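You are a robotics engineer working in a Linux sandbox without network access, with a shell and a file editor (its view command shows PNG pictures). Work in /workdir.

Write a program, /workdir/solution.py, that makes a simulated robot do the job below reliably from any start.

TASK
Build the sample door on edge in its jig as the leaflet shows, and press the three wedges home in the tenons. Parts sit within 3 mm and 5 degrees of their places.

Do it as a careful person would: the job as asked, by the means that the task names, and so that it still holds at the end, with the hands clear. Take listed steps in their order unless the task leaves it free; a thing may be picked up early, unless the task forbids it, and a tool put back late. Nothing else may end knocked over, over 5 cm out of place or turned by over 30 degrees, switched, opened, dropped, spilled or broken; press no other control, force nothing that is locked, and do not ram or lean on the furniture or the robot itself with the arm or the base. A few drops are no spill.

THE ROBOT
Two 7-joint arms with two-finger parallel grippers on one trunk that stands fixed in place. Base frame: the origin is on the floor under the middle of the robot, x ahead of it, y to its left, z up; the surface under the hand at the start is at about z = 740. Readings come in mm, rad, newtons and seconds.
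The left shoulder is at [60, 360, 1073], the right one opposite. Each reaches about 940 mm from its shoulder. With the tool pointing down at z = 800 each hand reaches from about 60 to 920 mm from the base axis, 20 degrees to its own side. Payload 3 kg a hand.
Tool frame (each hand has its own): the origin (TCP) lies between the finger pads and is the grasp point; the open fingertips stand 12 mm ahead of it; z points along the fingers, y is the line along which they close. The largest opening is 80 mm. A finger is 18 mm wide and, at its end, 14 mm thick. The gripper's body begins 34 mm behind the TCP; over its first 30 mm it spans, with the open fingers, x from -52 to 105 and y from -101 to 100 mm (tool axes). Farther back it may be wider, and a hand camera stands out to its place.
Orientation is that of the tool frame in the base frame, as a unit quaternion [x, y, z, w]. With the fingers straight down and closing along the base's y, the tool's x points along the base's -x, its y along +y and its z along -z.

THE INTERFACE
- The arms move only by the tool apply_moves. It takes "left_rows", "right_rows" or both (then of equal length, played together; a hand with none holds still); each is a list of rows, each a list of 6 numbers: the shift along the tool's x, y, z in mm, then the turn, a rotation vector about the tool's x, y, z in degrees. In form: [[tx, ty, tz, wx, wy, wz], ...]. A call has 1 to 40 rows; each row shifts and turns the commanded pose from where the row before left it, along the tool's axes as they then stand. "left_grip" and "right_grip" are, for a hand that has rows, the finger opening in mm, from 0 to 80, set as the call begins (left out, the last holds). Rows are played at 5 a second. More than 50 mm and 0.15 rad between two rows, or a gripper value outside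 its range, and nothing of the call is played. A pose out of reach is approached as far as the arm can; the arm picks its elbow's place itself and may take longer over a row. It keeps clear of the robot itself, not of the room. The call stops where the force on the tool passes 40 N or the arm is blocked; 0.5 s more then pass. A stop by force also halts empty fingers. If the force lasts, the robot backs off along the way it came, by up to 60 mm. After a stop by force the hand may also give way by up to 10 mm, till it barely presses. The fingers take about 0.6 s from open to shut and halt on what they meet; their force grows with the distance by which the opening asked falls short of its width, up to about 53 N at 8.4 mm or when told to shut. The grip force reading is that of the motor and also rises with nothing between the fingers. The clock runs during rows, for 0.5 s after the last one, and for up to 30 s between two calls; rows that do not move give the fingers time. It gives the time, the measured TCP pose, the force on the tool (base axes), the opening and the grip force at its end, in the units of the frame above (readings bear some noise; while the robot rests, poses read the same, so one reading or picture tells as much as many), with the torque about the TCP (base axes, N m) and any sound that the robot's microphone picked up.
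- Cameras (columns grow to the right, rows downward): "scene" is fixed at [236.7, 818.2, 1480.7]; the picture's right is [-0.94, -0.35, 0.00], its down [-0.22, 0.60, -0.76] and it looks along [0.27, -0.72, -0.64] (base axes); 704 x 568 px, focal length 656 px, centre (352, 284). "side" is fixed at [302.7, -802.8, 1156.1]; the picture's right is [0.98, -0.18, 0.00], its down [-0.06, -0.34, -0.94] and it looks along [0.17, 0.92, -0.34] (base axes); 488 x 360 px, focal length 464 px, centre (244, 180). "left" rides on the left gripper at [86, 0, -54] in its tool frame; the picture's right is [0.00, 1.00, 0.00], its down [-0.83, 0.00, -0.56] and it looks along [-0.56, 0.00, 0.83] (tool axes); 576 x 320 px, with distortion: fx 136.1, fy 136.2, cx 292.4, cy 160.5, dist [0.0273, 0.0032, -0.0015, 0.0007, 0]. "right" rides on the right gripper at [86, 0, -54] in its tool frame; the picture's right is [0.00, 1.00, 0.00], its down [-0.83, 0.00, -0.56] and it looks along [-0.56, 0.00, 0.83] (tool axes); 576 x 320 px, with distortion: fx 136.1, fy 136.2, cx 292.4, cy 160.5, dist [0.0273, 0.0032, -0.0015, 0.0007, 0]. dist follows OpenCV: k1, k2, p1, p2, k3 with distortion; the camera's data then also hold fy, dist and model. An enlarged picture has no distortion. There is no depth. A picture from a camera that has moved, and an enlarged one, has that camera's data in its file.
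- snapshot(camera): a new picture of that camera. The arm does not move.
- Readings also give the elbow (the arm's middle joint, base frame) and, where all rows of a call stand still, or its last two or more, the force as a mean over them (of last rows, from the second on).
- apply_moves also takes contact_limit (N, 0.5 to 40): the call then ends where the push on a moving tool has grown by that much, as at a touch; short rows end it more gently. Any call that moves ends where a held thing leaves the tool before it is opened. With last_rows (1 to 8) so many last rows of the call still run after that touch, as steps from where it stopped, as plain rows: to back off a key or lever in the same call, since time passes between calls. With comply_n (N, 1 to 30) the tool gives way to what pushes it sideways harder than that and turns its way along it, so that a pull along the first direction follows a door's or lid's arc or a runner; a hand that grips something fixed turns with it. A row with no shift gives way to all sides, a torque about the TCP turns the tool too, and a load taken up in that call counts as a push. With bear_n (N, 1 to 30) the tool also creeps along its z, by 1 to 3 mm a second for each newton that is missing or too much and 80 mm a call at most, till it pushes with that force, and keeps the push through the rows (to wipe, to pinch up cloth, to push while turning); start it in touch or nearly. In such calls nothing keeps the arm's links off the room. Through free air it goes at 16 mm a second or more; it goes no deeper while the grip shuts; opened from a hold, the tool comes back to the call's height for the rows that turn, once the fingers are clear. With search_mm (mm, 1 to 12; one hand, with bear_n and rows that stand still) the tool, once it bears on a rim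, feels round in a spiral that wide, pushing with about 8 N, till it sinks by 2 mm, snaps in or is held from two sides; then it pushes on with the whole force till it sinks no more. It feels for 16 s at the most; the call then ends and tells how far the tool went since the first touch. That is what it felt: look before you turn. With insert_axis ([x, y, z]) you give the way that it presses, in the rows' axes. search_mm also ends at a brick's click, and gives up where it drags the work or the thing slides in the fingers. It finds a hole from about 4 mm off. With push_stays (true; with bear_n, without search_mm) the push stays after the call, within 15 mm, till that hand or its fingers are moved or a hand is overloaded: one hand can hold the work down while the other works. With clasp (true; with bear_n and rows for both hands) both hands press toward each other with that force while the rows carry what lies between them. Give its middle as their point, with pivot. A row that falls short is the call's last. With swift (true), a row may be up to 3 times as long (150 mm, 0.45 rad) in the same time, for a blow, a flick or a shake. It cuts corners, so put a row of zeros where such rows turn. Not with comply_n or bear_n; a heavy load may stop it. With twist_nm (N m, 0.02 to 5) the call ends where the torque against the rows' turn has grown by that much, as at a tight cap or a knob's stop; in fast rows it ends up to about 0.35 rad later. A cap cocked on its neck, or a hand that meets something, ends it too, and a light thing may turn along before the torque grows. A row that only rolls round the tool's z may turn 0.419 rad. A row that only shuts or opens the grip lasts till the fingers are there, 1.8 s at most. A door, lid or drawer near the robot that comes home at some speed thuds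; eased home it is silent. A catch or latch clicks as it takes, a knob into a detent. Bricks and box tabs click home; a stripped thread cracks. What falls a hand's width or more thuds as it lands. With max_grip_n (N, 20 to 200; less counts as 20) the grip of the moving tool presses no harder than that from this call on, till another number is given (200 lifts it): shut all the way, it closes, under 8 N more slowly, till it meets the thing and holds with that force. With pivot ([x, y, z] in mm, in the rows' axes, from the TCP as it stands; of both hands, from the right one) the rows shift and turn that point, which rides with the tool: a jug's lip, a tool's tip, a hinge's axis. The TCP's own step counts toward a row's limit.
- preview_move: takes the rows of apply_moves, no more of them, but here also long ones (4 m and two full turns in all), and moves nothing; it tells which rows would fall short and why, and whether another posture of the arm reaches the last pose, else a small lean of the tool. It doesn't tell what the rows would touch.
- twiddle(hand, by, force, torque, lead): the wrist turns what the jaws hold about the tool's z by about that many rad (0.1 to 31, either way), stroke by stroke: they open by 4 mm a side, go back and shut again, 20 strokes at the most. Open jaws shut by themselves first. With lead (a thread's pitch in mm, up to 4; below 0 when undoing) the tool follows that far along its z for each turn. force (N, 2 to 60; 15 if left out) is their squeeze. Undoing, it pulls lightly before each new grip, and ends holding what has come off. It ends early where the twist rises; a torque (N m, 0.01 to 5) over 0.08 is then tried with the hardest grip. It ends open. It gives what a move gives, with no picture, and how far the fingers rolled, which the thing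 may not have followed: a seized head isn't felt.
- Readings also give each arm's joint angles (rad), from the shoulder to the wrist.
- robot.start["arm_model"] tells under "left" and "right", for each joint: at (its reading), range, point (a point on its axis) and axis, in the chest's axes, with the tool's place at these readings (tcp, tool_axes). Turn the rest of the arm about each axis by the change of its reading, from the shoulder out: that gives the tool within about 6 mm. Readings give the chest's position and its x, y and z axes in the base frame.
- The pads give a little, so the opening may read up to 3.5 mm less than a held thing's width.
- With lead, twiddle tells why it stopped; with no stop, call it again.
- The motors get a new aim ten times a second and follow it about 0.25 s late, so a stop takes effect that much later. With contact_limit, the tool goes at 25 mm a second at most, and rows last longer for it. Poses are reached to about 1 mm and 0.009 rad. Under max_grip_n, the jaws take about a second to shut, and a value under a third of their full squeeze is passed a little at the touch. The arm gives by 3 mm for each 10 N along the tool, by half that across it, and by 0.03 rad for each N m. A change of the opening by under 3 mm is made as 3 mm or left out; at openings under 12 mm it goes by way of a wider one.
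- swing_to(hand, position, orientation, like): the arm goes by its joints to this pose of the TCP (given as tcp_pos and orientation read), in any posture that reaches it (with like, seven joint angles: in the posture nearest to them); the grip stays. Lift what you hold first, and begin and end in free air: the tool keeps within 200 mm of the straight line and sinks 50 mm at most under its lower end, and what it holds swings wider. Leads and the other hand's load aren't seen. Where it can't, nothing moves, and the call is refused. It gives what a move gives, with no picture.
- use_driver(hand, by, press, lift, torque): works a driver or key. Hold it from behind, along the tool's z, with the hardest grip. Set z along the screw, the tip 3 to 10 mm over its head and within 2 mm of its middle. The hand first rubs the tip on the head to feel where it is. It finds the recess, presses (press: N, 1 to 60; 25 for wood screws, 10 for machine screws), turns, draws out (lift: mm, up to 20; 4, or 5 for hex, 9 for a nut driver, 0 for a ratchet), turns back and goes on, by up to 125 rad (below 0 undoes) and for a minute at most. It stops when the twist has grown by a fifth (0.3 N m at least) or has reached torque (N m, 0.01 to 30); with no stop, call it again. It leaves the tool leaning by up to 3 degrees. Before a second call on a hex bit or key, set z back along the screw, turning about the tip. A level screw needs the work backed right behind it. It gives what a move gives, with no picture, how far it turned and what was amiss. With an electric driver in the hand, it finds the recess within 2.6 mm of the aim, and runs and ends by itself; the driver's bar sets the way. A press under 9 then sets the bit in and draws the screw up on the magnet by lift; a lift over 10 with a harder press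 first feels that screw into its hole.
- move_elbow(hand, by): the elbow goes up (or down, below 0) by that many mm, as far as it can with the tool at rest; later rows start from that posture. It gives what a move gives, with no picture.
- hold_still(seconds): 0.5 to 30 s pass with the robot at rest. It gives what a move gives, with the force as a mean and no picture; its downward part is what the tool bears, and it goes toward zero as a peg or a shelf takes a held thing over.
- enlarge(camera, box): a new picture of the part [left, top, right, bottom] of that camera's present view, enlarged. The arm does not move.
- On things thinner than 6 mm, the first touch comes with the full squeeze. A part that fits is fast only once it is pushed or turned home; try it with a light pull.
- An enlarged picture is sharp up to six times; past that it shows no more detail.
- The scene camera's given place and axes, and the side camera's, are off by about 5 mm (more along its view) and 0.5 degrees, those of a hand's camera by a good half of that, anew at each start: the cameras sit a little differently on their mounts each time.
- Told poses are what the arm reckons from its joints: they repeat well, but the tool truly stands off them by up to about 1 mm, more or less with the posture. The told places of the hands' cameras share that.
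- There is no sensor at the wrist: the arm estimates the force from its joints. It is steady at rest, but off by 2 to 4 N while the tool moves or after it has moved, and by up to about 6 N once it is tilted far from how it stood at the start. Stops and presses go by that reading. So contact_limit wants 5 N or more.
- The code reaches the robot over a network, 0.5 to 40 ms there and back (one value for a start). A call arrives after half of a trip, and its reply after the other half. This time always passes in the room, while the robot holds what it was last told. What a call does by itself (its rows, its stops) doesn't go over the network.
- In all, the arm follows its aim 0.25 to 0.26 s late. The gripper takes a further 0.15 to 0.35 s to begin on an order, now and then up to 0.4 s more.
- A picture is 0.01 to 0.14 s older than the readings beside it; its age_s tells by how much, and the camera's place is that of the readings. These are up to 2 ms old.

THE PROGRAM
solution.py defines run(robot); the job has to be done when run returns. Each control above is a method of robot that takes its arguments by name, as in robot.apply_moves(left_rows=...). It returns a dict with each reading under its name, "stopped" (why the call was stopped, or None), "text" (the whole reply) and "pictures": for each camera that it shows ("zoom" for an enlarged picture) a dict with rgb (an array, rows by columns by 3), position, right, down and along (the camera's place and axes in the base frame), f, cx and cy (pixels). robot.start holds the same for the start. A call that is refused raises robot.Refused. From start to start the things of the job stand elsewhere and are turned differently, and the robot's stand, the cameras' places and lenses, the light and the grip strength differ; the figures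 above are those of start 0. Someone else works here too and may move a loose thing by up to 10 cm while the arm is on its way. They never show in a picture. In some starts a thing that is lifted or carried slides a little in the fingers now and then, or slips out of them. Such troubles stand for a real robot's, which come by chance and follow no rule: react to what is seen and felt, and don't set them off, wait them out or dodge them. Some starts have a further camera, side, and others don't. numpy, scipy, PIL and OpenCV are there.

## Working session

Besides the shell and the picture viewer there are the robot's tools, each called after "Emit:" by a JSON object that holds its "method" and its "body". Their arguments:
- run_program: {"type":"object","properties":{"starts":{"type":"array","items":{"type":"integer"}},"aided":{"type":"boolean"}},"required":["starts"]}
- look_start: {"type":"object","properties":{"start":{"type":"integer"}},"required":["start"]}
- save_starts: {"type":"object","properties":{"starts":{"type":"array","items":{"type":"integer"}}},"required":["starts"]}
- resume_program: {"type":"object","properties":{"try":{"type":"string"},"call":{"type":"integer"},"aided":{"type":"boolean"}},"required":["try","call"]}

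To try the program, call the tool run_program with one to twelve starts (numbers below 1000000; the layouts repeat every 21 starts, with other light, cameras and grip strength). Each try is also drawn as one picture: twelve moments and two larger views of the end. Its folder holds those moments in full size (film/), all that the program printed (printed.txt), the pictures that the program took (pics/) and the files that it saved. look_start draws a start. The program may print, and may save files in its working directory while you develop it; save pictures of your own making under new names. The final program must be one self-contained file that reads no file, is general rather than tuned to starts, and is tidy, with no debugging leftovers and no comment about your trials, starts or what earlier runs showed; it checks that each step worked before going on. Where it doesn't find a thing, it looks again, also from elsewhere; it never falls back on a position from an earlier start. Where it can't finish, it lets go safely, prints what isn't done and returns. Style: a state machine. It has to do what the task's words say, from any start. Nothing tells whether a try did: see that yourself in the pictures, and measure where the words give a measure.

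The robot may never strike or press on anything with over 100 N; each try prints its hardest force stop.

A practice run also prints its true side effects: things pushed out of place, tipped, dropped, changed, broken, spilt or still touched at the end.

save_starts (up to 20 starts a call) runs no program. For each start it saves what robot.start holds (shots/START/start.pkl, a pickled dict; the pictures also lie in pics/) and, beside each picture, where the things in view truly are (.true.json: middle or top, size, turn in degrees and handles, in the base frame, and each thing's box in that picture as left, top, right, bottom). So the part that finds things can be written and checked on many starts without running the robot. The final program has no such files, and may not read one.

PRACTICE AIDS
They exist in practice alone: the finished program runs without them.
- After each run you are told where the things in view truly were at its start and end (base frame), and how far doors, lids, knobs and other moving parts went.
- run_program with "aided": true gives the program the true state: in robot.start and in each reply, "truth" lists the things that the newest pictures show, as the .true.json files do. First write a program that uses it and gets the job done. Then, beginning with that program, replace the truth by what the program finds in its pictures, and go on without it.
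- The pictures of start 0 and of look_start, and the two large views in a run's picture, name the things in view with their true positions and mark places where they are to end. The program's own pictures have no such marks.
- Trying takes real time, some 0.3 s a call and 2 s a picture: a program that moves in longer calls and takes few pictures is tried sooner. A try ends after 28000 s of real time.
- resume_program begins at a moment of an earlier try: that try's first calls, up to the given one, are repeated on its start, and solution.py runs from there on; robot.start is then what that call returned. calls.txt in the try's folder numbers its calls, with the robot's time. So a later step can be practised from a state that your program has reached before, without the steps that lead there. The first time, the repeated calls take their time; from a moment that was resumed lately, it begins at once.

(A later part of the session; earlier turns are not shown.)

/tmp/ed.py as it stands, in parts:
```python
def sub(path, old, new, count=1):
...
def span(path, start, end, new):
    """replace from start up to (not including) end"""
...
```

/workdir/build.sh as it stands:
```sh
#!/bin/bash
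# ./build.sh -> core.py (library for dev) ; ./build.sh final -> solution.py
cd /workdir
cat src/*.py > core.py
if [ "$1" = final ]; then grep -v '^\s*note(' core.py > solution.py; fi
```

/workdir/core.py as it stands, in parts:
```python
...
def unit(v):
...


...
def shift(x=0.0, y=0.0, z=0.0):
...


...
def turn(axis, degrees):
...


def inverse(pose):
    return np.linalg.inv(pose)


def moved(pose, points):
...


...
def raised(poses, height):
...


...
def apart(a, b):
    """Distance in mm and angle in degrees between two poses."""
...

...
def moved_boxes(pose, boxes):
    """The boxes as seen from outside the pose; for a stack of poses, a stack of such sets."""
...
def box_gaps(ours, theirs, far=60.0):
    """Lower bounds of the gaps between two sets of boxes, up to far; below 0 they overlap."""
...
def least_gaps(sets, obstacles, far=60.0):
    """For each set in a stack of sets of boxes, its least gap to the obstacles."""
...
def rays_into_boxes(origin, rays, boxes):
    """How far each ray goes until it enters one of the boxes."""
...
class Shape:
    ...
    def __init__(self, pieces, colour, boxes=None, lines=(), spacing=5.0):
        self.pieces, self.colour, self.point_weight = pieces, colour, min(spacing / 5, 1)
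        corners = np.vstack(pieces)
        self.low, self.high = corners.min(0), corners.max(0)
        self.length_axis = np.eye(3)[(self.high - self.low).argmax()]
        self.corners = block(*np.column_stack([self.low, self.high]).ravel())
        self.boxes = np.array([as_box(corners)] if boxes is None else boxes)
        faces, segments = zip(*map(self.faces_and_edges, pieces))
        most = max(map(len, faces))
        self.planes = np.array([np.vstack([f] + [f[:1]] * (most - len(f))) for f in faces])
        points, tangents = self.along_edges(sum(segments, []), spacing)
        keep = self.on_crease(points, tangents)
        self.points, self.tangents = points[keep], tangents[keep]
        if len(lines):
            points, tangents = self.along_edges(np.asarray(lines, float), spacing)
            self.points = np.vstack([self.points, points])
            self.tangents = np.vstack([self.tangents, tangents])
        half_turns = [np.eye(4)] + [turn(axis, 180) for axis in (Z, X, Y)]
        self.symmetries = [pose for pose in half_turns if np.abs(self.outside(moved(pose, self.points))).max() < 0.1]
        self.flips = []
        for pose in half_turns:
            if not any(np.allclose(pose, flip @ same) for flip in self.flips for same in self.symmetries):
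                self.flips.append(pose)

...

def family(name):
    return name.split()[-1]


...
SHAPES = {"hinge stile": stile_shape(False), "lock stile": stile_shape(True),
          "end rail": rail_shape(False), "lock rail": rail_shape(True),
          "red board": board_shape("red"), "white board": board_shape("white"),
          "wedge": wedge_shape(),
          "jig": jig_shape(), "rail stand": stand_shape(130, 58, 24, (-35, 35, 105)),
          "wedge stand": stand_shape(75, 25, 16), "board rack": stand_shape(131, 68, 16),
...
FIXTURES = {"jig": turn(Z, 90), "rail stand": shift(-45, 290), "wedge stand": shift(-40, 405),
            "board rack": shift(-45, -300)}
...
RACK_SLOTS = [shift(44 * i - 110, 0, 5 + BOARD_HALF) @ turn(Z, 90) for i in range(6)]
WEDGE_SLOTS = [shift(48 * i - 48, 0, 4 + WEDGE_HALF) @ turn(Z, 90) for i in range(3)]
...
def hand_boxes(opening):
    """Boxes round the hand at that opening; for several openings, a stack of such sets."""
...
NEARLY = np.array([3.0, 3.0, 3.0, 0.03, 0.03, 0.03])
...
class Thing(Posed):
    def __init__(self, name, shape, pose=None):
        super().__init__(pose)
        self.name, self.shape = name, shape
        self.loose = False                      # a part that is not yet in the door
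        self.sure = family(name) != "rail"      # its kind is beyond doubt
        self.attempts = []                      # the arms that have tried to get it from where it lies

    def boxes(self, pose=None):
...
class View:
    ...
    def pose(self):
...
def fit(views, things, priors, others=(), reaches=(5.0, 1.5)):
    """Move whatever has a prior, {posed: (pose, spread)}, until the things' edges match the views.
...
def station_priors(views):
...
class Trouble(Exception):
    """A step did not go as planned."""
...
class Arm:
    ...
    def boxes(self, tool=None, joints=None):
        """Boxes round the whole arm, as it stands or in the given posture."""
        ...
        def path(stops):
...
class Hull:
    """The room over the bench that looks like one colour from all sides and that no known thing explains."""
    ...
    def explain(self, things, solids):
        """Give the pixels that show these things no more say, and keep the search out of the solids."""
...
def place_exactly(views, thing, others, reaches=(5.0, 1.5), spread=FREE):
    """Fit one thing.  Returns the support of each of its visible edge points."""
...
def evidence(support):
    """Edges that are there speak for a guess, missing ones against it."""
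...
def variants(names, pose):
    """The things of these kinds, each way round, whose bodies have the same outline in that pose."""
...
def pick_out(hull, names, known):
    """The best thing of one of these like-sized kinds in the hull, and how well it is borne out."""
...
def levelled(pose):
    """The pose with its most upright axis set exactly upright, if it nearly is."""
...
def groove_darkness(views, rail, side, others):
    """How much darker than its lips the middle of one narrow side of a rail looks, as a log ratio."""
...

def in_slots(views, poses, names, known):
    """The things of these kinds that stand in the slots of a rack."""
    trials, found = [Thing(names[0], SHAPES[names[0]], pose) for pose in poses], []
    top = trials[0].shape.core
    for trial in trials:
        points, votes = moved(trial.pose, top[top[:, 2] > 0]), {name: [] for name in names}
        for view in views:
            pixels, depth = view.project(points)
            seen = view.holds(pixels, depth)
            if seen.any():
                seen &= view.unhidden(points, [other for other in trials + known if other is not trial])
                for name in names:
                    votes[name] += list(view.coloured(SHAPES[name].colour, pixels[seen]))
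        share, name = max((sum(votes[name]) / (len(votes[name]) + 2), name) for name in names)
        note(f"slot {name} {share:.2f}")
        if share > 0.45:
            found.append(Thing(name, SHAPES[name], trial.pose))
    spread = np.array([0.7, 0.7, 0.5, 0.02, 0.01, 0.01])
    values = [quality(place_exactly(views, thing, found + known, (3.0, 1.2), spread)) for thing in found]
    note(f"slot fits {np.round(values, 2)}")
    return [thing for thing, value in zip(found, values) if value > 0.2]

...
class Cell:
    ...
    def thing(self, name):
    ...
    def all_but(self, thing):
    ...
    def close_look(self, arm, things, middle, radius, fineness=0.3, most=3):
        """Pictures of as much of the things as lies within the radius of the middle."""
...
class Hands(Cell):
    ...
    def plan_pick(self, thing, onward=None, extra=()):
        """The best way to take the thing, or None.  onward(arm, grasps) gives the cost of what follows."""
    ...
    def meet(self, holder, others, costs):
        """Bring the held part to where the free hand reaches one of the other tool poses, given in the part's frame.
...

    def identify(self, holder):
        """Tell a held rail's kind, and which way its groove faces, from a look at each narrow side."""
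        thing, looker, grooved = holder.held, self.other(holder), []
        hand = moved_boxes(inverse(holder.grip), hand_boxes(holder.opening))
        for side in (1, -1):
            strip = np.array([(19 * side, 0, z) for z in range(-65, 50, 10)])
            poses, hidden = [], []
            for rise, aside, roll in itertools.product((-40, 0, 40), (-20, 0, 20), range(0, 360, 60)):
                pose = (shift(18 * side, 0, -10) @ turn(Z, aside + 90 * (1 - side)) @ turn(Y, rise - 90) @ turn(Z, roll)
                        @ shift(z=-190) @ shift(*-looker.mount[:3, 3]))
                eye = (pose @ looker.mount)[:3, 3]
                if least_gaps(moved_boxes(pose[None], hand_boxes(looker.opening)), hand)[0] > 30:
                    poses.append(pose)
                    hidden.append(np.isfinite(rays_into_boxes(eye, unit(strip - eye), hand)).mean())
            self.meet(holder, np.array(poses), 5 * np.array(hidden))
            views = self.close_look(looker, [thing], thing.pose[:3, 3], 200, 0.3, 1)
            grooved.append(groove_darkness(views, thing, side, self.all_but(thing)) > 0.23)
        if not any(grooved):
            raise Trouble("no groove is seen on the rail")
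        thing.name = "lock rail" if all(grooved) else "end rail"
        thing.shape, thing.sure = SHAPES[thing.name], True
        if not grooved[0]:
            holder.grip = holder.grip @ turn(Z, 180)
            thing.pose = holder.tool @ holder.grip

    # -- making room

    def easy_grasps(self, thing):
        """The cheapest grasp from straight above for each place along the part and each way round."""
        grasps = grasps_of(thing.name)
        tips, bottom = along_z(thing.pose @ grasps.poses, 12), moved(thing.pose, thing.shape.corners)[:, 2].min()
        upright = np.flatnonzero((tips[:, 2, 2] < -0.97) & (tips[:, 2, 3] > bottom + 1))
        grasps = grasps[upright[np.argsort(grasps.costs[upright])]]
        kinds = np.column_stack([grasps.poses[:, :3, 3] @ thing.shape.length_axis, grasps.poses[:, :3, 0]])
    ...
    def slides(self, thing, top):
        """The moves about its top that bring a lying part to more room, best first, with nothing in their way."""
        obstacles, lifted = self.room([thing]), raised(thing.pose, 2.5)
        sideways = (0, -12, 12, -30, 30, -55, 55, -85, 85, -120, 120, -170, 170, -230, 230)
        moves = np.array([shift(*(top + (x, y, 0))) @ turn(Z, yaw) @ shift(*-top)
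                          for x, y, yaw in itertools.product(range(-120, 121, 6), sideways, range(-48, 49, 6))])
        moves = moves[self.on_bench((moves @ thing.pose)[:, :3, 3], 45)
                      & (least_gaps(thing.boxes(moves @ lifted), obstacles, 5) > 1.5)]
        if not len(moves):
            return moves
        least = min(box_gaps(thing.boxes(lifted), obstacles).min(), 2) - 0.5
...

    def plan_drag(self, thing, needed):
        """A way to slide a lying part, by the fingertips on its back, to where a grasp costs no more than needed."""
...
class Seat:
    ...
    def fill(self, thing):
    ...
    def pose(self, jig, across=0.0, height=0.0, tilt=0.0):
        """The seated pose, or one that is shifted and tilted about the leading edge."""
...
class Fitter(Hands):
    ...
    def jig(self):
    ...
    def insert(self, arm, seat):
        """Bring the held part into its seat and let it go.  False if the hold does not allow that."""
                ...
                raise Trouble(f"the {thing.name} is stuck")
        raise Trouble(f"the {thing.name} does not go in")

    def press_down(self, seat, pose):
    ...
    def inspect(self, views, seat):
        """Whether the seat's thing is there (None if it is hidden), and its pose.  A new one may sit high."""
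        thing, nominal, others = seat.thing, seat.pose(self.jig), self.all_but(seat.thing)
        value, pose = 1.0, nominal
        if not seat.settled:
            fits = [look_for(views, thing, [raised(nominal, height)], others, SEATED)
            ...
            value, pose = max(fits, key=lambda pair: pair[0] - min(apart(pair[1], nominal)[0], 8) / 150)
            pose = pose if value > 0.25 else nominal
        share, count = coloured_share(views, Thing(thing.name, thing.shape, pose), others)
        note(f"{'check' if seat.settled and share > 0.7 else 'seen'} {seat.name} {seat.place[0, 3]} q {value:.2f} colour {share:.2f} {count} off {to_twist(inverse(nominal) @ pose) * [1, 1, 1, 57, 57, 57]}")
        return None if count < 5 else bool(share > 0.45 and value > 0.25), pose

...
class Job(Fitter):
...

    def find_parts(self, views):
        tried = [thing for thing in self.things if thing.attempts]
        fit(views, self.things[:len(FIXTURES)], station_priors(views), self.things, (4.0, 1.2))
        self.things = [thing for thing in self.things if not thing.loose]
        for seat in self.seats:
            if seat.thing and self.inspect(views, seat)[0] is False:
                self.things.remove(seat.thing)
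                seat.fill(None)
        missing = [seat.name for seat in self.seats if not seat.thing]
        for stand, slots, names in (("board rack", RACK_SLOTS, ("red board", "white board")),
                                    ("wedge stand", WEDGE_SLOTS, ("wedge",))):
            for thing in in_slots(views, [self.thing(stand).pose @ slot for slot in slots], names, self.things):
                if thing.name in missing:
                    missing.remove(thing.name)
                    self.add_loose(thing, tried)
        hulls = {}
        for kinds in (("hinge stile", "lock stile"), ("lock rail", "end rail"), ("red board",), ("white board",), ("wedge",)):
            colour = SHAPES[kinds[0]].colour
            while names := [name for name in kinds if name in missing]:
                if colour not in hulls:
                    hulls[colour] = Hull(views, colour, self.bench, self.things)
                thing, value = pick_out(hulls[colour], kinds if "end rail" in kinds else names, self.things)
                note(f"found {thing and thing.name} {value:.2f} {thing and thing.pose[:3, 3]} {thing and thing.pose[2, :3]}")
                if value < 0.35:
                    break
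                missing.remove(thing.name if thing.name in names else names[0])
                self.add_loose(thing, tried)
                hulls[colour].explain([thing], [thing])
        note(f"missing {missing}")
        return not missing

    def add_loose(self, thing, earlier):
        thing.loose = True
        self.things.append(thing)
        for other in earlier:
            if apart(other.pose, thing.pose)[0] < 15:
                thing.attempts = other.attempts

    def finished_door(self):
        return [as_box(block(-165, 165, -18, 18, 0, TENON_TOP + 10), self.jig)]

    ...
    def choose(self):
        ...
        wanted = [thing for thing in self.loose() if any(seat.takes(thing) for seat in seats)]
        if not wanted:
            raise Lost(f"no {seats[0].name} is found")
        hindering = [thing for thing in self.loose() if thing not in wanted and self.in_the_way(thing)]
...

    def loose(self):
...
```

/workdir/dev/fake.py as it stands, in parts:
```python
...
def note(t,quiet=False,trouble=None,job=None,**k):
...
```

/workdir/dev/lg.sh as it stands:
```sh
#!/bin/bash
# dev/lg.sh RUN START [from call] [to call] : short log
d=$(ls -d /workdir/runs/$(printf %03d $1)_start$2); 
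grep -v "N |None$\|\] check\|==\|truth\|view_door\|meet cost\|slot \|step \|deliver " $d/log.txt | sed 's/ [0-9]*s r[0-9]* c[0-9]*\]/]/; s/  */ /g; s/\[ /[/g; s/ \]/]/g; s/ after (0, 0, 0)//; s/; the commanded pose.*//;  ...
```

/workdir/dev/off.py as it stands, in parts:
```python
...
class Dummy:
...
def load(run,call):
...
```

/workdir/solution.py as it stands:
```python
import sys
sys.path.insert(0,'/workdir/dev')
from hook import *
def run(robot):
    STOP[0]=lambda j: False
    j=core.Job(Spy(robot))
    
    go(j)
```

```bash
cd /workdir && dev/lg.sh 35 32 0 620 | cut -c1-190 | grep -v "entered [1-6]\|line_up\|leaflet" | head -130
```

```text
[57] found hinge stile 0.83 [572.96 68.54 758.45] [-0. -0.01 1.]
[57] found lock stile 0.80 [424.05 41.27 758.53] [-0. -0.01 1.]
[57] found end rail 0.72 [665.77 449.89 751.34] [-0.02 1. 0.]
[57] found lock rail 0.79 [304.12 169.39 751.35] [-0. -1. 0.]
[57] found lock rail 0.79 [290.46 413.1 751.02] [0.01 -1. 0.]
[57] missing []
[57] fetch lock stile at [424.05 41.27 758.53] left cost 0.0 grasp [0. 0. 7.] z [0.01 -0. -1.] width 22.0 opening 48.0
[66] confirm lock stile q 0.88 moved [0.7 0.4] #001
[73] grip lock stile q 0.79 opening 22.1 change [-0.16 0.52 -0.37 0.11 0.1 -0.14] #002
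[75] > apply_moves stopped in row 4 (left hand): the held thing left the tool
[75] TROUBLE the lock stile has left the fingers
[116] found hinge stile 0.85 [573.04 68.49 758.35] [-0. -0.01 1.]
[116] found lock stile 0.80 [398.5 40.74 758.5] [-0. -0. 1.]
[116] found end rail 0.74 [665.65 449.93 751.4] [-0.01 1. 0.]
[116] found lock rail 0.79 [304.05 169.44 751.35] [-0. -1. 0.]
[116] found lock rail 0.76 [290.44 413.12 751.03] [0.01 -1. -0.]
[116] missing []
[116] fetch lock stile at [398.5 40.74 758.5] left cost 0.0 grasp [0. 0. 3.5] z [0. -0. -1.] width 22.0 opening 48.0
[125] confirm lock stile q 0.90 moved [1. 0.5] #003
[132] grip lock stile q 0.80 opening 22.1 change [-0.11 0.56 -0.35 0.11 0.01 0.26] #004
[136] > apply_moves stopped in row 4 (left hand): the force on the tool changed by as much as was asked
[138] fetch lock rail at [290.44 413.12 751.03] left cost 2.8 grasp [0. -9.09 -40.25] z [-0.14 -0.48 -0.87] width 36.0 opening 62.0
[144] confirm lock rail q 0.88 moved [2.2 0.5] #005
[151] grip lock rail q 0.82 opening 35.6 change [-0.39 0.24 0.1 -0.02 0.13 0.06] #006
[155] > apply_moves stopped in row 4 (left hand): the force on the tool changed by as much as was asked
[157] fetch hinge stile at [573.04 68.49 758.35] left cost 2.3 grasp [0. 1.98 18.29] z [0.22 -0.01 -0.98] width 25.6 opening 51.6
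[163] confirm hinge stile q 0.84 moved [0.9 0.4] #007
[167] > apply_moves stopped in row 3 (left hand): the held thing left the tool
[167] TROUBLE the hinge stile has left the fingers
[207] found lock stile 0.66 [606.81 63.89 751.29] [-0. 1. 0.03]
[207] found hinge stile 0.60 [364.69 40.74 758.4] [-0. -0. 1.]
[207] found end rail 0.73 [665.68 449.88 751.35] [-0.01 1. 0.]
[207] found lock rail 0.77 [303.98 169.66 751.3] [-0. -1. 0.]
[207] found lock rail 0.75 [289.49 -50.16 751.51] [-0.01 -1. -0.]
[207] missing []
[207] TROUBLE the lock stile cannot be grasped
[316] found lock stile 0.70 [606.58 64.07 751.5] [-0. 1. 0.01]
[316] found hinge stile 0.59 [364.66 40.61 758.35] [-0. -0. 1.]
[316] found end rail 0.72 [665.72 449.77 751.38] [-0.01 1. 0.]
[316] found lock rail 0.77 [303.95 169.55 751.14] [0. -1. 0.]
[316] found lock rail 0.75 [289.47 -50.28 751.32] [-0.01 -1. -0.]
[316] missing []
[316] drag lock stile by [-30. -55. 0.] 0 deg left cost 0.0 then 5.770288596332563
[321] confirm lock stile q 0.62 moved [1.5 0.6] #008
[323] > apply_moves stopped in row 7 (left hand): the force on the tool changed by as much as was asked
[326] fetch lock stile at [576.58 9.07 751.5] right cost 5.8 grasp [-148. 7. 0.] z [0.01 -0. -1.] width 36.0 opening 62.0
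[334] confirm lock stile q 0.89 moved [2.1 1.] #009
[340] grip lock stile q 0.81 opening 35.8 change [0.11 -0.47 -0.55 0.02 0.2 0.04] #010
[344] > apply_moves stopped in row 4 (right hand): the force on the tool changed by as much as was asked
[346] fetch hinge stile at [364.66 40.61 758.35] left cost 0.0 grasp [0. 0. 3.5] z [0. -0. -1.] width 22.0 opening 48.0
[355] confirm hinge stile q 0.49 moved [1.9 0.5] #011
[362] grip hinge stile q 0.56 opening 22.1 change [-9.76 0.55 -0.36 0.16 -0.13 0.1] #012
[368] grip hinge stile q 0.63 opening 22.1 change [-0.03 0.01 -0.12 0.01 -0.04 0.03] #013
[369] entered 0 None at [0.17 0.84 0.95 0.17 -0.7 0.1] force [1.4 -1.6 2.]
[370] > apply_moves stopped in row 4 (left hand): the force on the tool changed by as much as was asked
[370] lowered drop 0.0 at [0.05 -0.43 -8.97 0.01 0.06 -0.09] force [-0.7 0.1 0.7]
[375] grip hinge stile q 0.56 opening 22.1 change [-6.05 -0.09 0.02 0.16 3.42 0.05] #015
[379] grip hinge stile q 0.60 opening 22.1 change [-0.02 -0.01 -0.03 0.01 0.01 -0.01] #017
[381] > apply_moves stopped in row 3 (left hand): the force on the tool changed by as much as was asked
[381] lowered drop 0.0 at [-0.09 -0.19 -9.55 -0.18 0.38 -0.11] force [1. -1.2 -0.1]
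[386] grip hinge stile q 0.58 opening 22.1 change [1.93 -0.01 -0.34 0.08 3.2 0.01] #019
[388] > apply_moves stopped in row 4 (left hand): the force on the tool changed by as much as was asked
[388] lowered drop 0.0 at [-0.9 -0.58 -9.36 -0.05 0.18 0.04] force [0. 0.4 2.9]
[393] grip hinge stile q 0.56 opening 22.1 change [-3.5 0.05 0.02 0.04 3.1 -0.02] #021
[395] > apply_moves stopped in row 4 (left hand): the force on the tool changed by as much as was asked
[395] lowered drop 0.0 at [-1.47 -0.14 -8.25 -0.05 -0.01 -0.02] force [0.9 -0.3 3.2]
[400] grip hinge stile q 0.49 opening 22.1 change [-0.95 -0.17 -3.29 -0.07 1.7 0.05] #023
[402] > apply_moves stopped in row 3 (left hand): the force on the tool changed by as much as was asked
[402] lowered drop 0.0 at [-2.49 -0.49 -8.48 0.04 0.18 -0.02] force [0.9 -0.4 1.4]
[407] grip hinge stile q 0.52 opening 22.1 change [-10.57 0.03 -0.62 0.01 1.43 -0.08] #025
[407] TROUBLE the hinge stile does not go in
[412] grip hinge stile q 0.57 opening 22.1 change [-4.54 -0.06 1.56 0.08 0.41 0.25] #027
[418] pass_on q 0.43 moved [3.2 1.4] #028
[427] grip hinge stile q 0.45 opening 21.6 change [-0.48 0.07 0.27 -0.04 -0.09 -0.05] #029
[434] grip hinge stile q 0.43 opening 21.6 change [12.9 -0.04 0.36 -0.13 -0.06 0.02] #030
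[439] grip hinge stile q 0.42 opening 21.6 change [0.11 0. 0.18 -0.13 0.47 0.05] #032
[441] > apply_moves stopped in row 4 (right hand): the force on the tool changed by as much as was asked
[441] lowered drop 0.0 at [0.19 -0.18 -4.08 -0.12 -0.47 -0.11] force [3. -2.1 -0.4]
[448] seen hinge stile 0.0 q 0.18 colour 0.69 129 off [0. -0. 0. -0. 0. -0.]
[448] TROUBLE the hinge stile does not sit in its place
[491] seen hinge stile 0.0 q 0.29 colour 0.84 773 off [-0.5 -0.26 10.01 0.4 -1.86 0.41]
[491] found lock stile 0.59 [717.13 -261.19 751.3] [-0. 1. 0.01]
[491] found end rail 0.72 [665.8 449.79 751.4] [-0.01 1. 0.]
[491] found lock rail 0.78 [303.9 169.49 751.41] [0. -1. 0.]
[491] found lock rail 0.76 [289.35 -50.25 751.52] [-0.01 -1. -0.]
[491] missing []
[497] seen hinge stile 0.0 q 0.14 colour 0.65 128 off [0. -0. 0. -0. 0. -0.]
[497] TROUBLE the hinge stile does not sit in its place
[603] seen hinge stile 0.0 q 0.28 colour 0.85 1789 off [0.56 0.14 6.66 -0.59 -1.74 0.56]
[603] found lock stile 0.67 [717.69 -261.33 751.11] [-0. 1. -0.01]
[603] found end rail 0.72 [665.73 449.81 751.34] [-0.01 1. -0.]
[603] found lock rail 0.78 [303.95 169.46 751.36] [0. -1. 0.]
[603] found lock rail 0.76 [289.51 -50.24 751.51] [-0.01 -1. -0.]
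[603] missing []
[610] seen hinge stile 0.0 q 0.11 colour 0.72 94 off [0. -0. 0. -0. 0. -0.]
[610] fetch end rail at [665.73 449.81 751.34] left cost 0.9 grasp [0. 7. -10.] z [0.01 -0. -1.] width 36.0 opening 62.0
[619] confirm end rail q 0.82 moved [2.6 0.7] #037
```

View /workdir/runs/035_start32/film.png

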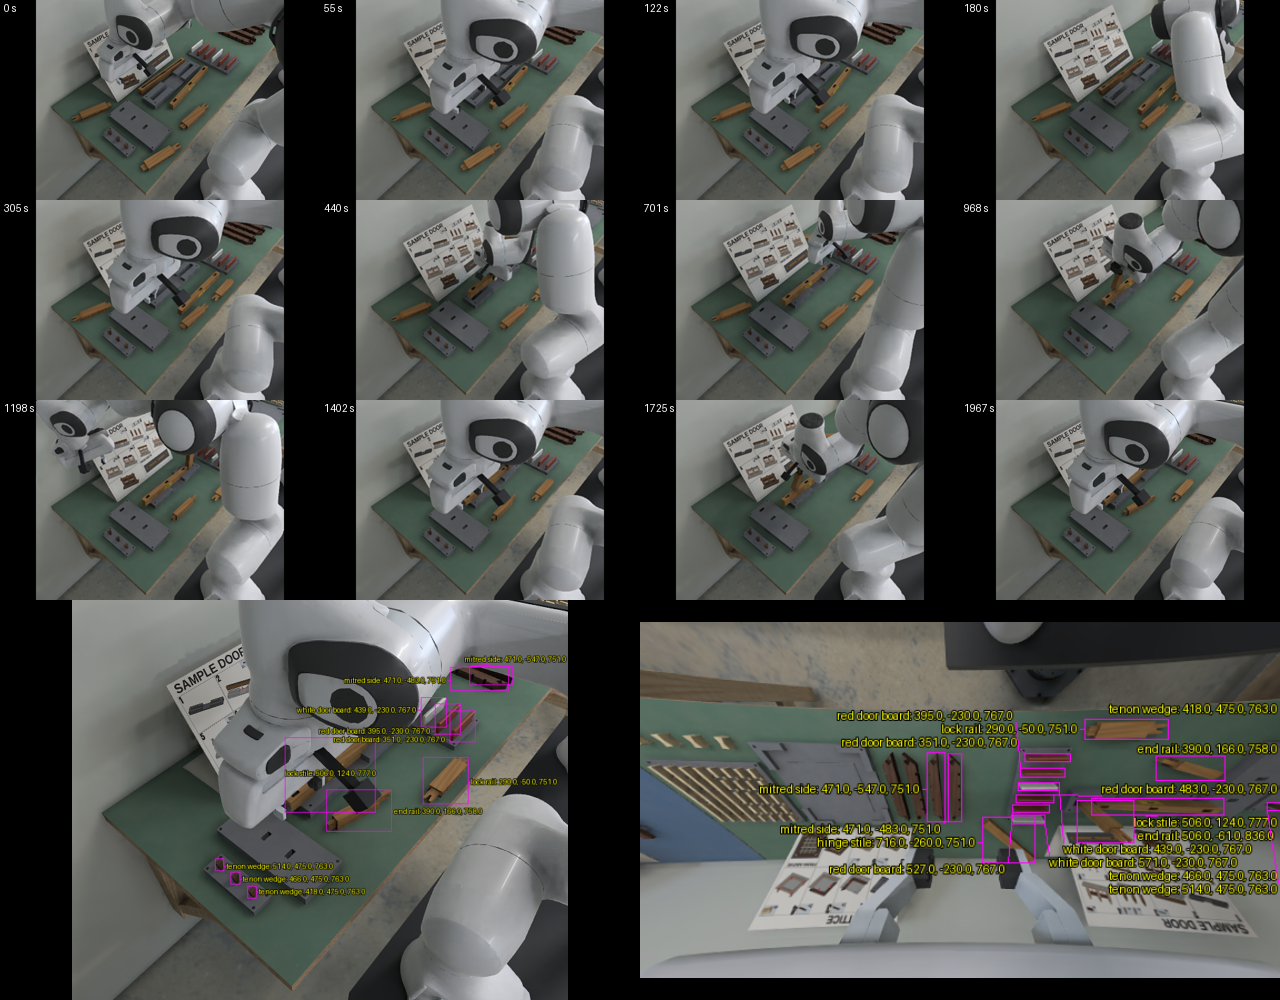

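```bash
cd /workdir && grep -h "\] seen" runs/029*/log.txt runs/032*/log.txt runs/035_start{29,35,36}/log.txt | grep -v "q 1.00" | sed 's/.*seen //; s/ off.*//' | awk '{k=$1" "$2; if($1=="wedge")k="wedge"; a[k]=a[k]" "$(NF-3)"/"$(NF-1)} END{for(k in a)print k":"a[k]}'; for s in 29 35 36; do grep -h "preview\|no way\|travel\|TROUBLE\|press \|flat \|entered [1-6]" runs/035_start$s/log.txt | sed 's/ [0-9]*s r[0-9]* c[0-9]*\]/]/; s/  */ /g'| cut -c1-250; echo; done; dev/lg.sh 35 32 207 316 | cut -c1-250 | head -30
```

```text
wedge: 0.55/1.00 0.63/1.00 0.68/1.00 0.60/1.00 0.67/1.00 0.66/1.00 0.54/1.00 0.60/1.00 0.58/1.00 0.66/1.00 0.64/0.88 0.61/1.00 0.70/1.00 0.75/1.00 0.73/1.00 0.77/1.00 0.59/1.00 0.72/0.98 0.66/0.96 0.72/1.00 0.62/0.96 0.79/1.00 0.67/1.00 0.79/1.00 0.86/1.00
lock stile: 0.60/0.94 0.73/0.95 0.73/0.96 0.69/0.95 0.67/0.95 0.70/0.94 0.70/0.94 0.72/0.95 0.74/0.95
lock rail: 0.73/1.00 0.79/1.00 0.77/1.00 0.74/1.00 0.78/1.00 0.83/1.00 0.83/1.00 0.76/1.00 0.79/1.00 0.78/1.00
white board: 0.83/1.00 0.78/0.97 0.67/0.97 0.69/1.00 0.77/1.00 0.65/0.98 0.62/0.91 0.68/1.00 0.66/0.95 0.71/1.00 0.71/1.00 0.73/1.00 0.72/1.00 0.68/1.00 0.58/1.00 0.65/1.00 0.71/1.00 0.73/1.00 0.73/1.00
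end rail: 0.84/1.00 0.80/1.00 0.72/1.00 0.70/1.00 0.68/1.00 0.80/1.00 0.74/1.00 0.63/1.00 0.76/1.00 0.69/1.00 0.70/1.00 0.85/1.00 0.81/1.00 0.70/1.00 0.73/1.00 0.75/1.00 0.73/1.00 0.72/1.00 0.77/1.00 0.68/1.00
red board: 0.67/0.85 0.56/0.74 0.78/0.95 0.73/0.92 0.70/0.87 0.67/0.88 0.78/0.95 0.72/0.94 0.70/0.88 0.62/0.82 0.77/0.95 0.79/1.00 0.58/0.86 0.51/0.88 0.75/1.00 0.82/0.98 0.69/0.88 0.58/0.88 0.77/1.00 0.79/0.95 0.73/1.00 0.74/1.00 0.72/0.90 0.62/0.88 0.75/0.95 0.75/1.00 0.67/0.89 0.66/0.89 0.74/1.00 0.73/0.95 0.61/0.89 0.77/0.90 0.78/0.95 0.70/1.00 0.69/0.86 0.62/0.88 0.75/0.95 0.82/1.00
hinge stile: 0.71/1.00 0.81/1.00 0.79/1.00 0.83/1.00 0.80/1.00 0.73/1.00 0.81/1.00 0.78/1.00 0.72/1.00 0.86/1.00

[176] preview right 43 right hand would fall short: row 27, 28, 29, 30, 31, 32, 33, 34, 35 (row 27: the arm would meet the robot's body; short by 19.0 mm and 0.087 rad; another posture of the arm reaches the last pose)
[177] preview right 42 right hand would fall short: row 26, 27, 28, 31, 32, 33, 34, 35, 36 (row 26: the arm would meet the robot's body; short by 26.0 mm and 0.105 rad; another posture of the arm reaches the last pose)
[178] preview right 46 right hand would fall short: row 26, 27, 28, 29, 30, 31, 32, 33, 34, 35, 36 (row 26: the arm would meet the robot's body; short by 16.0 mm and 0.087 rad; another posture of the arm reaches the last pose)
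[179] preview right 43 right hand would fall short: row 24, 25, 26, 27, 28, 29, 30, 31, 32, 33, 34, 35, 36, 37, 38 (row 24: the arm would meet the robot's body; short by 24.0 mm and 0.07 rad; another posture of the arm reaches the last pose)
[179] no way for right
[180] preview right 42 right hand would fall short: row 25, 26, 27, 28, 29, 30, 31, 33, 34, 35, 36, 37, 38, 39, 40 (row 25: the arm would meet the robot's body; short by 25.0 mm and 0.052 rad; another posture of the arm reaches the last pose)
[180] no way for right
[181] preview right 52 right hand would fall short: row 26, 27, 28, 29, 30, 31, 32, 33, 34, 35, 36, 37 (row 26: the arm would meet the robot's body; short by 10.0 mm and 0.07 rad; another posture of the arm reaches the last pose)
[182] preview right 47 right hand would fall short: row 28, 29, 30, 31, 32 (row 28: the arm would meet the robot's body; short by 17.0 mm and 0.105 rad; another posture of the arm reaches the last pose)
[183] preview right 50 right hand would fall short: row 29, 30, 31, 32 (row 29: the arm would meet the robot's body; short by 14.0 mm and 0.087 rad; another posture of the arm reaches the last pose)
[184] preview right 50 right hand would fall short: row 24, 25, 26, 27, 28, 29, 30, 31, 32, 33, 34 (row 24: the arm would meet the robot's body; short by 7.0 mm and 0.035 rad; another posture of the arm reaches the last pose)
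[185] preview right 55 right hand would fall short: row 25, 26, 27, 28, 29, 30, 31, 32, 33, 34, 35 (row 25: the arm would meet the robot's body; short by 11.0 mm and 0.07 rad; another posture of the arm reaches the last pose)
[185] no way for right
[554] entered 2 None at [ 0.35 -0.83 0.24 -0.01 -0.29 0.18] force [ 1.5 -1.4 -2.1]

[247] no way for left
[247] no way for left
[247] no way for left
[352] entered 1 None at [ 0.24 -0.4 0.35 -0.18 -0.25 0.02] force [ 0.3 -0.4 -0.7]
[396] TROUBLE the white board has left the fingers
[448] TROUBLE the white board has left the fingers

[207] leaflet 0.90 moved [3.8 0.4]
[207] found lock stile 0.66 [606.81 63.89 751.29] [-0. 1. 0.03]
[207] found hinge stile 0.60 [364.69 40.74 758.4] [-0. -0. 1.]
[207] found end rail 0.73 [665.68 449.88 751.35] [-0.01 1. 0.]
[207] found lock rail 0.77 [303.98 169.66 751.3] [-0. -1. 0.]
[207] found lock rail 0.75 [289.49 -50.16 751.51] [-0.01 -1. -0.]
[207] missing []
[207] TROUBLE the lock stile cannot be grasped
[252] leaflet 0.90 moved [4. 0.4]
[316] found lock stile 0.70 [606.58 64.07 751.5] [-0. 1. 0.01]
[316] found hinge stile 0.59 [364.66 40.61 758.35] [-0. -0. 1.]
[316] found end rail 0.72 [665.72 449.77 751.38] [-0.01 1. 0.]
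[316] found lock rail 0.77 [303.95 169.55 751.14] [0. -1. 0.]
[316] found lock rail 0.75 [289.47 -50.28 751.32] [-0.01 -1. -0.]
[316] missing []
[316] drag lock stile by [-30. -55. 0.] 0 deg left cost 0.0 then 5.770288596332563
```

```bash
cd /workdir && ls runs/035_start32/st | head -30 | tr '\n' ' '; cat > /tmp/r.py <<'E'
import sys; sys.path.insert(0,'/workdir/dev')
from off import *
for f in ('0207make_room','0316make_room'):
    j=pickle.load(open(f'/workdir/runs/035_start32/st/{f}.pkl','rb')); j.robot=Dummy()
    for t in j.things: t.shape=SHAPES[t.name]
    th=j.targets[0]; print(th.name,th.pose,j.thing('leaflet').pose,j.jig[:3,3])
    print('gap leaflet',box_gaps(th.boxes(),j.thing('leaflet').boxes()).min(), 'pick',(p:=j.plan_pick(th)) and p.cost)
    top=th.pose[:3,3]+Z*11
    m=j.slides(th,top); print(len(m),[( (x@th.pose-th.pose)[:2,3].round().tolist(),round(apart(x,np.eye(4))[1])) for x in m[:12]])
    print(j.plan_drag(th,np.inf) is not None)
E
OMP_NUM_THREADS=1 python /tmp/r.py
```

```text
0000.pkl 0057.pkl 0057fetch.pkl 0073.pkl 0075.pkl 0077.pkl 0116.pkl 0116fetch.pkl 0132.pkl 0138.pkl 0138fetch.pkl 0151.pkl 0157.pkl 0157fetch.pkl 0167.pkl 0169.pkl 0207.pkl 0207make_room.pkl 0207recover.pkl 0207search.pkl 0316.pkl 0316make_room.pkl 0316slide.pkl 0326.pkl 0326fetch.pkl 0326make_room.pkl 0340.pkl 0346.pkl 0346fetch.pkl 0362.pkl lock stile [[ -0.    -0.03   1.   606.81]
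 [  1.     0.     0.    63.89]
 [ -0.     1.     0.03 751.29]
 [  0.     0.     0.     1.  ]] [[  1.     0.     0.   626.54]
 [ -0.     1.     0.   123.51]
 [ -0.    -0.     1.   742.15]
 [  0.     0.     0.     1.  ]] [506.    69.82 740.26]
gap leaflet 0.09486090252285351 pick None
0 []
False
lock stile [[ -0.    -0.01   1.   606.58]
 [  1.     0.     0.    64.07]
 [ -0.     1.     0.01 751.5 ]
 [  0.     0.     0.     1.  ]] [[  1.     0.     0.   626.54]
 [ -0.     1.     0.   123.51]
 [ -0.    -0.     1.   742.15]
 [  0.     0.     0.     1.  ]] [506.    69.82 740.26]
gap leaflet 0.5870606460359511 pick None
44 [([-30.0, -55.0], 0), ([-36.0, -55.0], 0), ([-18.0, -55.0], 6), ([-24.0, -55.0], 6), ([-24.0, -55.0], 0), ([-6.0, -55.0], 0), ([-12.0, -55.0], 0), ([-18.0, -55.0], 0), ([-12.0, -30.0], 0), ([-18.0, -30.0], 0), ([-6.0, -30.0], 0), ([-24.0, -30.0], 0)]
drag lock stile by [-30. -55.   0.] 0 deg left cost 0.0 then 5.770288596332563
True
```

```bash
cd /workdir && python - <<'E'
import sys; sys.path.insert(0,'dev')
from ed import *
sub(H,"raised(thing.pose, 2.5)","raised(levelled(thing.pose), 3.5)")
sub(M,'''def family(name):
    return name.split()[-1]
''','''STILES, RAILS = ("hinge stile", "lock stile"), ("lock rail", "end rail")


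def family(name):
    return name.split()[-1]
''')
sub(M,"19.0\n\n\nSTILES","19.0\nSTILES")
sub(V,'''        self.sure = family(name) != "rail"      # its kind is beyond doubt''','''        self.sure = True                        # its kind, and which way round it is, are beyond doubt''')
sub(F,'''def in_slots(views, poses, names, known):''','''def stile_evidence(views, stile, others):
    """How much speaks for each of the stile's variants."""
    return np.array([max(evidence(place_exactly(views, Thing(each.name, each.shape.outline, each.pose @ shift(slide)),
                                                others, (5.0, 2.5, 1.2), NEARLY)) for slide in (0, -8, 8))
                     for each in variants(STILES, stile.pose)])


def in_slots(views, poses, names, known):''')
span(H,'    def identify(self, holder):','    # -- making room','''    def view_side(self, holder, side):
        """The free hand's pictures of one narrow side of the held rail or stile."""
        thing, looker = holder.held, self.other(holder)
        rail = family(thing.name) == "rail"
        face = (shift(z=-10) if rail else turn(Y, -90)) @ turn(Z, 90 - 90 * side) @ shift(18)
        strip = moved(face, np.outer(np.linspace(-1, 1, 12), (0, 0, 55 if rail else 145)) + X)
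        hand = moved_boxes(inverse(holder.grip), hand_boxes(holder.opening))
        poses, hidden = [], []
        for rise, aside, roll in itertools.product((-40, 0, 40), (-20, 0, 20), range(0, 360, 60)):
            pose = face @ turn(Z, aside) @ turn(Y, rise - 90) @ turn(Z, roll) @ shift(*-looker.mount[:3, 3] - 190 * Z)
            eye = (pose @ looker.mount)[:3, 3]
            if least_gaps(moved_boxes(pose[None], hand_boxes(looker.opening)), hand)[0] > 30:
                poses.append(pose)
                hidden.append(np.isfinite(rays_into_boxes(eye, unit(strip - eye), hand)).mean())
        self.meet(holder, np.array(poses), 5 * np.array(hidden))
        return self.close_look(looker, [thing], thing.pose[:3, 3], 200, 0.3, 1 if rail else 3)

    def identify(self, holder):
        """Tell the kind of a held rail or stile, and which way its groove faces."""
        thing, others = holder.held, self.all_but(holder.held)
        if family(thing.name) == "rail":
            grooved = [groove_darkness(self.view_side(holder, side), thing, side, others) > 0.23 for side in (1, -1)]
            if not any(grooved):
                raise Trouble("no groove is seen on the rail")
            name, pose = "lock rail" if all(grooved) else "end rail", thing.pose @ turn(Z, 0 if grooved[0] else 180)
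        else:
            scores = sum(stile_evidence(self.view_side(holder, side), thing, others) for side in (1, -1))
            note(f"stile scores {scores}")
            best = variants(STILES, thing.pose)[scores.argmax()]
            name, pose = best.name, best.pose
        thing.name, thing.shape, thing.sure = name, SHAPES[name], True
        thing.pose, holder.grip = pose, inverse(holder.tool) @ pose

''')
span(J,'    def find_parts(self, views):','    def finished_door(self):','''    def find_parts(self, views):
        """Look for every part that is not in the door.  True if all are found."""
        earlier = self.loose()
        fit(views, self.things[:len(FIXTURES)], station_priors(views), self.things, (4.0, 1.2))
        self.things = [thing for thing in self.things if not thing.loose]
        for seat in self.seats:
            if seat.thing and self.inspect(views, seat)[0] is False:
                self.things.remove(seat.thing)
                seat.fill(None)
        missing = [seat.name for seat in self.seats if not seat.thing]
        for stand, slots, names in (("board rack", RACK_SLOTS, ("red board", "white board")),
                                    ("wedge stand", WEDGE_SLOTS, ("wedge",))):
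            for thing in in_slots(views, [self.thing(stand).pose @ slot for slot in slots], names, self.things):
                if thing.name in missing:
                    missing.remove(thing.name)
                    self.add_loose(thing, earlier)
        hulls = {}
        for kinds in (STILES, RAILS, ("red board",), ("white board",), ("wedge",)):
            colour, possible = SHAPES[kinds[0]].colour, [name for name in kinds if name in missing]
            while names := [name for name in kinds if name in missing]:
                if colour not in hulls:
                    hulls[colour] = Hull(views, colour, self.bench, self.things)
                thing, value = pick_out(hulls[colour], RAILS if kinds is RAILS else possible, self.things)
                note(f"found {thing and thing.name} {value:.2f} {thing and thing.pose[:3, 3]} {thing and thing.pose[2, :3]}")
                if value < 0.35:
                    break
                missing.remove(thing.name if thing.name in names else names[0])
                self.add_loose(thing, earlier)
                hulls[colour].explain([thing], [thing])
        note(f"missing {missing}")
        return not missing

    def add_loose(self, thing, earlier):
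        """Take a found part into the stock, with what is known of one that lay in the same place earlier."""
        thing.loose = True
        thing.sure = thing.shape.colour != "wood" or thing.name in STILES and abs(thing.pose[2, 2]) > 0.9
        for other in earlier:
            if family(other.name) == family(thing.name) and apart(other.pose, thing.pose)[0] < 15:
                thing.attempts = other.attempts
                for pose in (thing.pose @ half_turn for half_turn in HALF_TURNS):
                    if other.sure and other.name in STILES and apart(other.pose, pose)[1] < 20:
                        thing.name, thing.shape, thing.pose, thing.sure = other.name, other.shape, pose, True
        for other in self.loose():
            if other.name == thing.name and thing.name in STILES and other.sure and thing.sure:
                other.sure = thing.sure = False
        self.things.append(thing)

''')
sub(G,'''        half_turns = [np.eye(4)] + [turn(axis, 180) for axis in (Z, X, Y)]
        self.symmetries = [pose for pose in half_turns if''','''        self.symmetries = [pose for pose in HALF_TURNS if''')
sub(G,"for pose in half_turns:","for pose in HALF_TURNS:")
sub(G,'''def inverse(pose):''','''HALF_TURNS = [np.eye(4)] + [turn(axis, 180) for axis in (Z, X, Y)]


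def inverse(pose):''')
sub(J,'''        if not wanted:
''','''        wanted = [thing for thing in wanted if thing.sure and thing.name in STILES] or wanted
        if not wanted:
''')
sub(D,'''        raise Trouble(f"the {thing.name} does not go in")
''','''        thing.sure = thing.shape.colour != "wood"
        raise Trouble(f"the {thing.name} does not go in")
''')
sub(D,'''            pose = pose if value > 0.25 else nominal
''','''            pose = pose if value > needed else nominal
''')
sub(D,"        value, pose = 1.0, nominal\n",'''        value, pose, needed = 1.0, nominal, 0.42 if thing.shape.colour == "wood" else 0.3\n''')
sub(D,"share > 0.45 and value > 0.25","share > 0.45 and value > needed")
E
./build.sh; sed -n 49,100p dev/fake.py
```

```text
        return s.reply(stopped)
class Fake(Job):
    def shoot(s,*a,**k): return [None]
    def arm_error(s,*a): return np.eye(4)
    def start(s): return 'choose'
    def search(s): s.survey(STATIONS[0]); return 'choose'
    def close_on(s,arm,thing,tool,way,grasp):
        s.robot.width=min(w for _,w,_ in SITES[family(thing.name)] if abs(w-grasp.widths)<6); super().close_on(arm,thing,tool,way,grasp); s.robot.width=None
    def identify(s,h):
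        super().identify(h); h.held.groove=1
    def scatter(s,thing,at,spread):
        for i in range(500):
            face=FLAT[s.rng.integers(2 if family(thing.name) in('board','wedge') else 4)][0] if family(thing.name)!='stile' else turn(X,90*s.rng.integers(4))
            face=raised(face,-moved(face,thing.shape.corners)[:,2].min())
            p=shift(*(at[:2]+s.rng.uniform(-1,1,2)*(spread+i/5)),s.bench[2,3])@turn(Z,s.rng.uniform(0,360))@face
            ob=s.room([thing])
            if box_gaps(thing.boxes(raised(p,2)),ob).min()>0 and s.on_bench(p[:3,3],15): break
        thing.pose=p; thing.sure=family(thing.name)!='rail'; note(f'SCATTER {thing.name} at {moved(inverse(s.bench),p[:3,3])}'); s.drops+=1
    def deliver(s):
        if s.rng.random()<DROP:
            th,s.arm.held=s.arm.held,None; s.scatter(th,th.pose[:3,3]+s.rng.random()*(s.bench[:3,3]-th.pose[:3,3]),40); raise Lost('slipped')
        return super().deliver()
    def set_down(s,arm,tool):
        th=arm.held; super().set_down(arm,tool); th.pose=raised(th.pose,3)
        if np.abs(th.pose[2,:3]).max()<.995: s.scatter(th,th.pose[:3,3],10)
for n in map(int,args):
    c=pickle.load(open(f'/workdir/data/d{n}.pkl','rb'))['cell']
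    r=Robot(pickle.load(open(f'/workdir/shots/{n}/start.pkl','rb'))); j=Fake(r); r.job=j; r.st={a.name:[a.rest,a.rest_joints[0],80] for a in j.arms}; j.take(r.reply())
    j.bench=c.bench; j.things=[Thing(t.name,SHAPES[t.name],t.pose) for t in c.things]; j.trace=[]; j.rng=np.random.default_rng(n+100*SEED); j.drops=0; j.calibrated=True
    j.things+=[Thing(('white' if i in(2,3) else 'red')+' board',SHAPES['red board'],j.thing('board rack').pose@p) for i,p in enumerate(RACK_SLOTS)]+[Thing('wedge',SHAPES['wedge'],j.thing('wedge stand').pose@p) for p in WEDGE_SLOTS]
    rails=[t for t in j.things if family(t.name)=='rail']
    for i,t in enumerate(j.rng.permutation(rails)): t.truth='end rail' if i else 'lock rail'; t.groove=j.rng.choice([-1,1])
    for t in j.things[5:]: t.loose=True
    if MOVE:
        for t in j.rng.permutation(j.things[5:10])[:int(MOVE)]: j.scatter(t,t.pose[:3,3],70)
    LOG.clear(); t0=time.time(); j.run(); j.robot=None; j.__class__=Job; pickle.dump(j,open(f"/tmp/fake{n}.pkl","wb"))
    undone=[s.name for s in j.seats if not s.settled]
    print(n,'OK' if not undone else f'FAIL {undone[0]}',f'calls {r.calls} cpu {time.time()-t0:.0f} drops {j.drops}',{k:j.trace.count(k) for k in('slide','put_aside','search','recover')},'passes',sum(l.startswith('pass_on') for l in LOG),'worst',max([0]+[float(l.split("cost ")[1].split()[0]) for l in LOG if l.startswith("fetch")]),sorted(set(l[8:] for l in LOG if l.startswith('TROUBLE'))),flush=True)
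```

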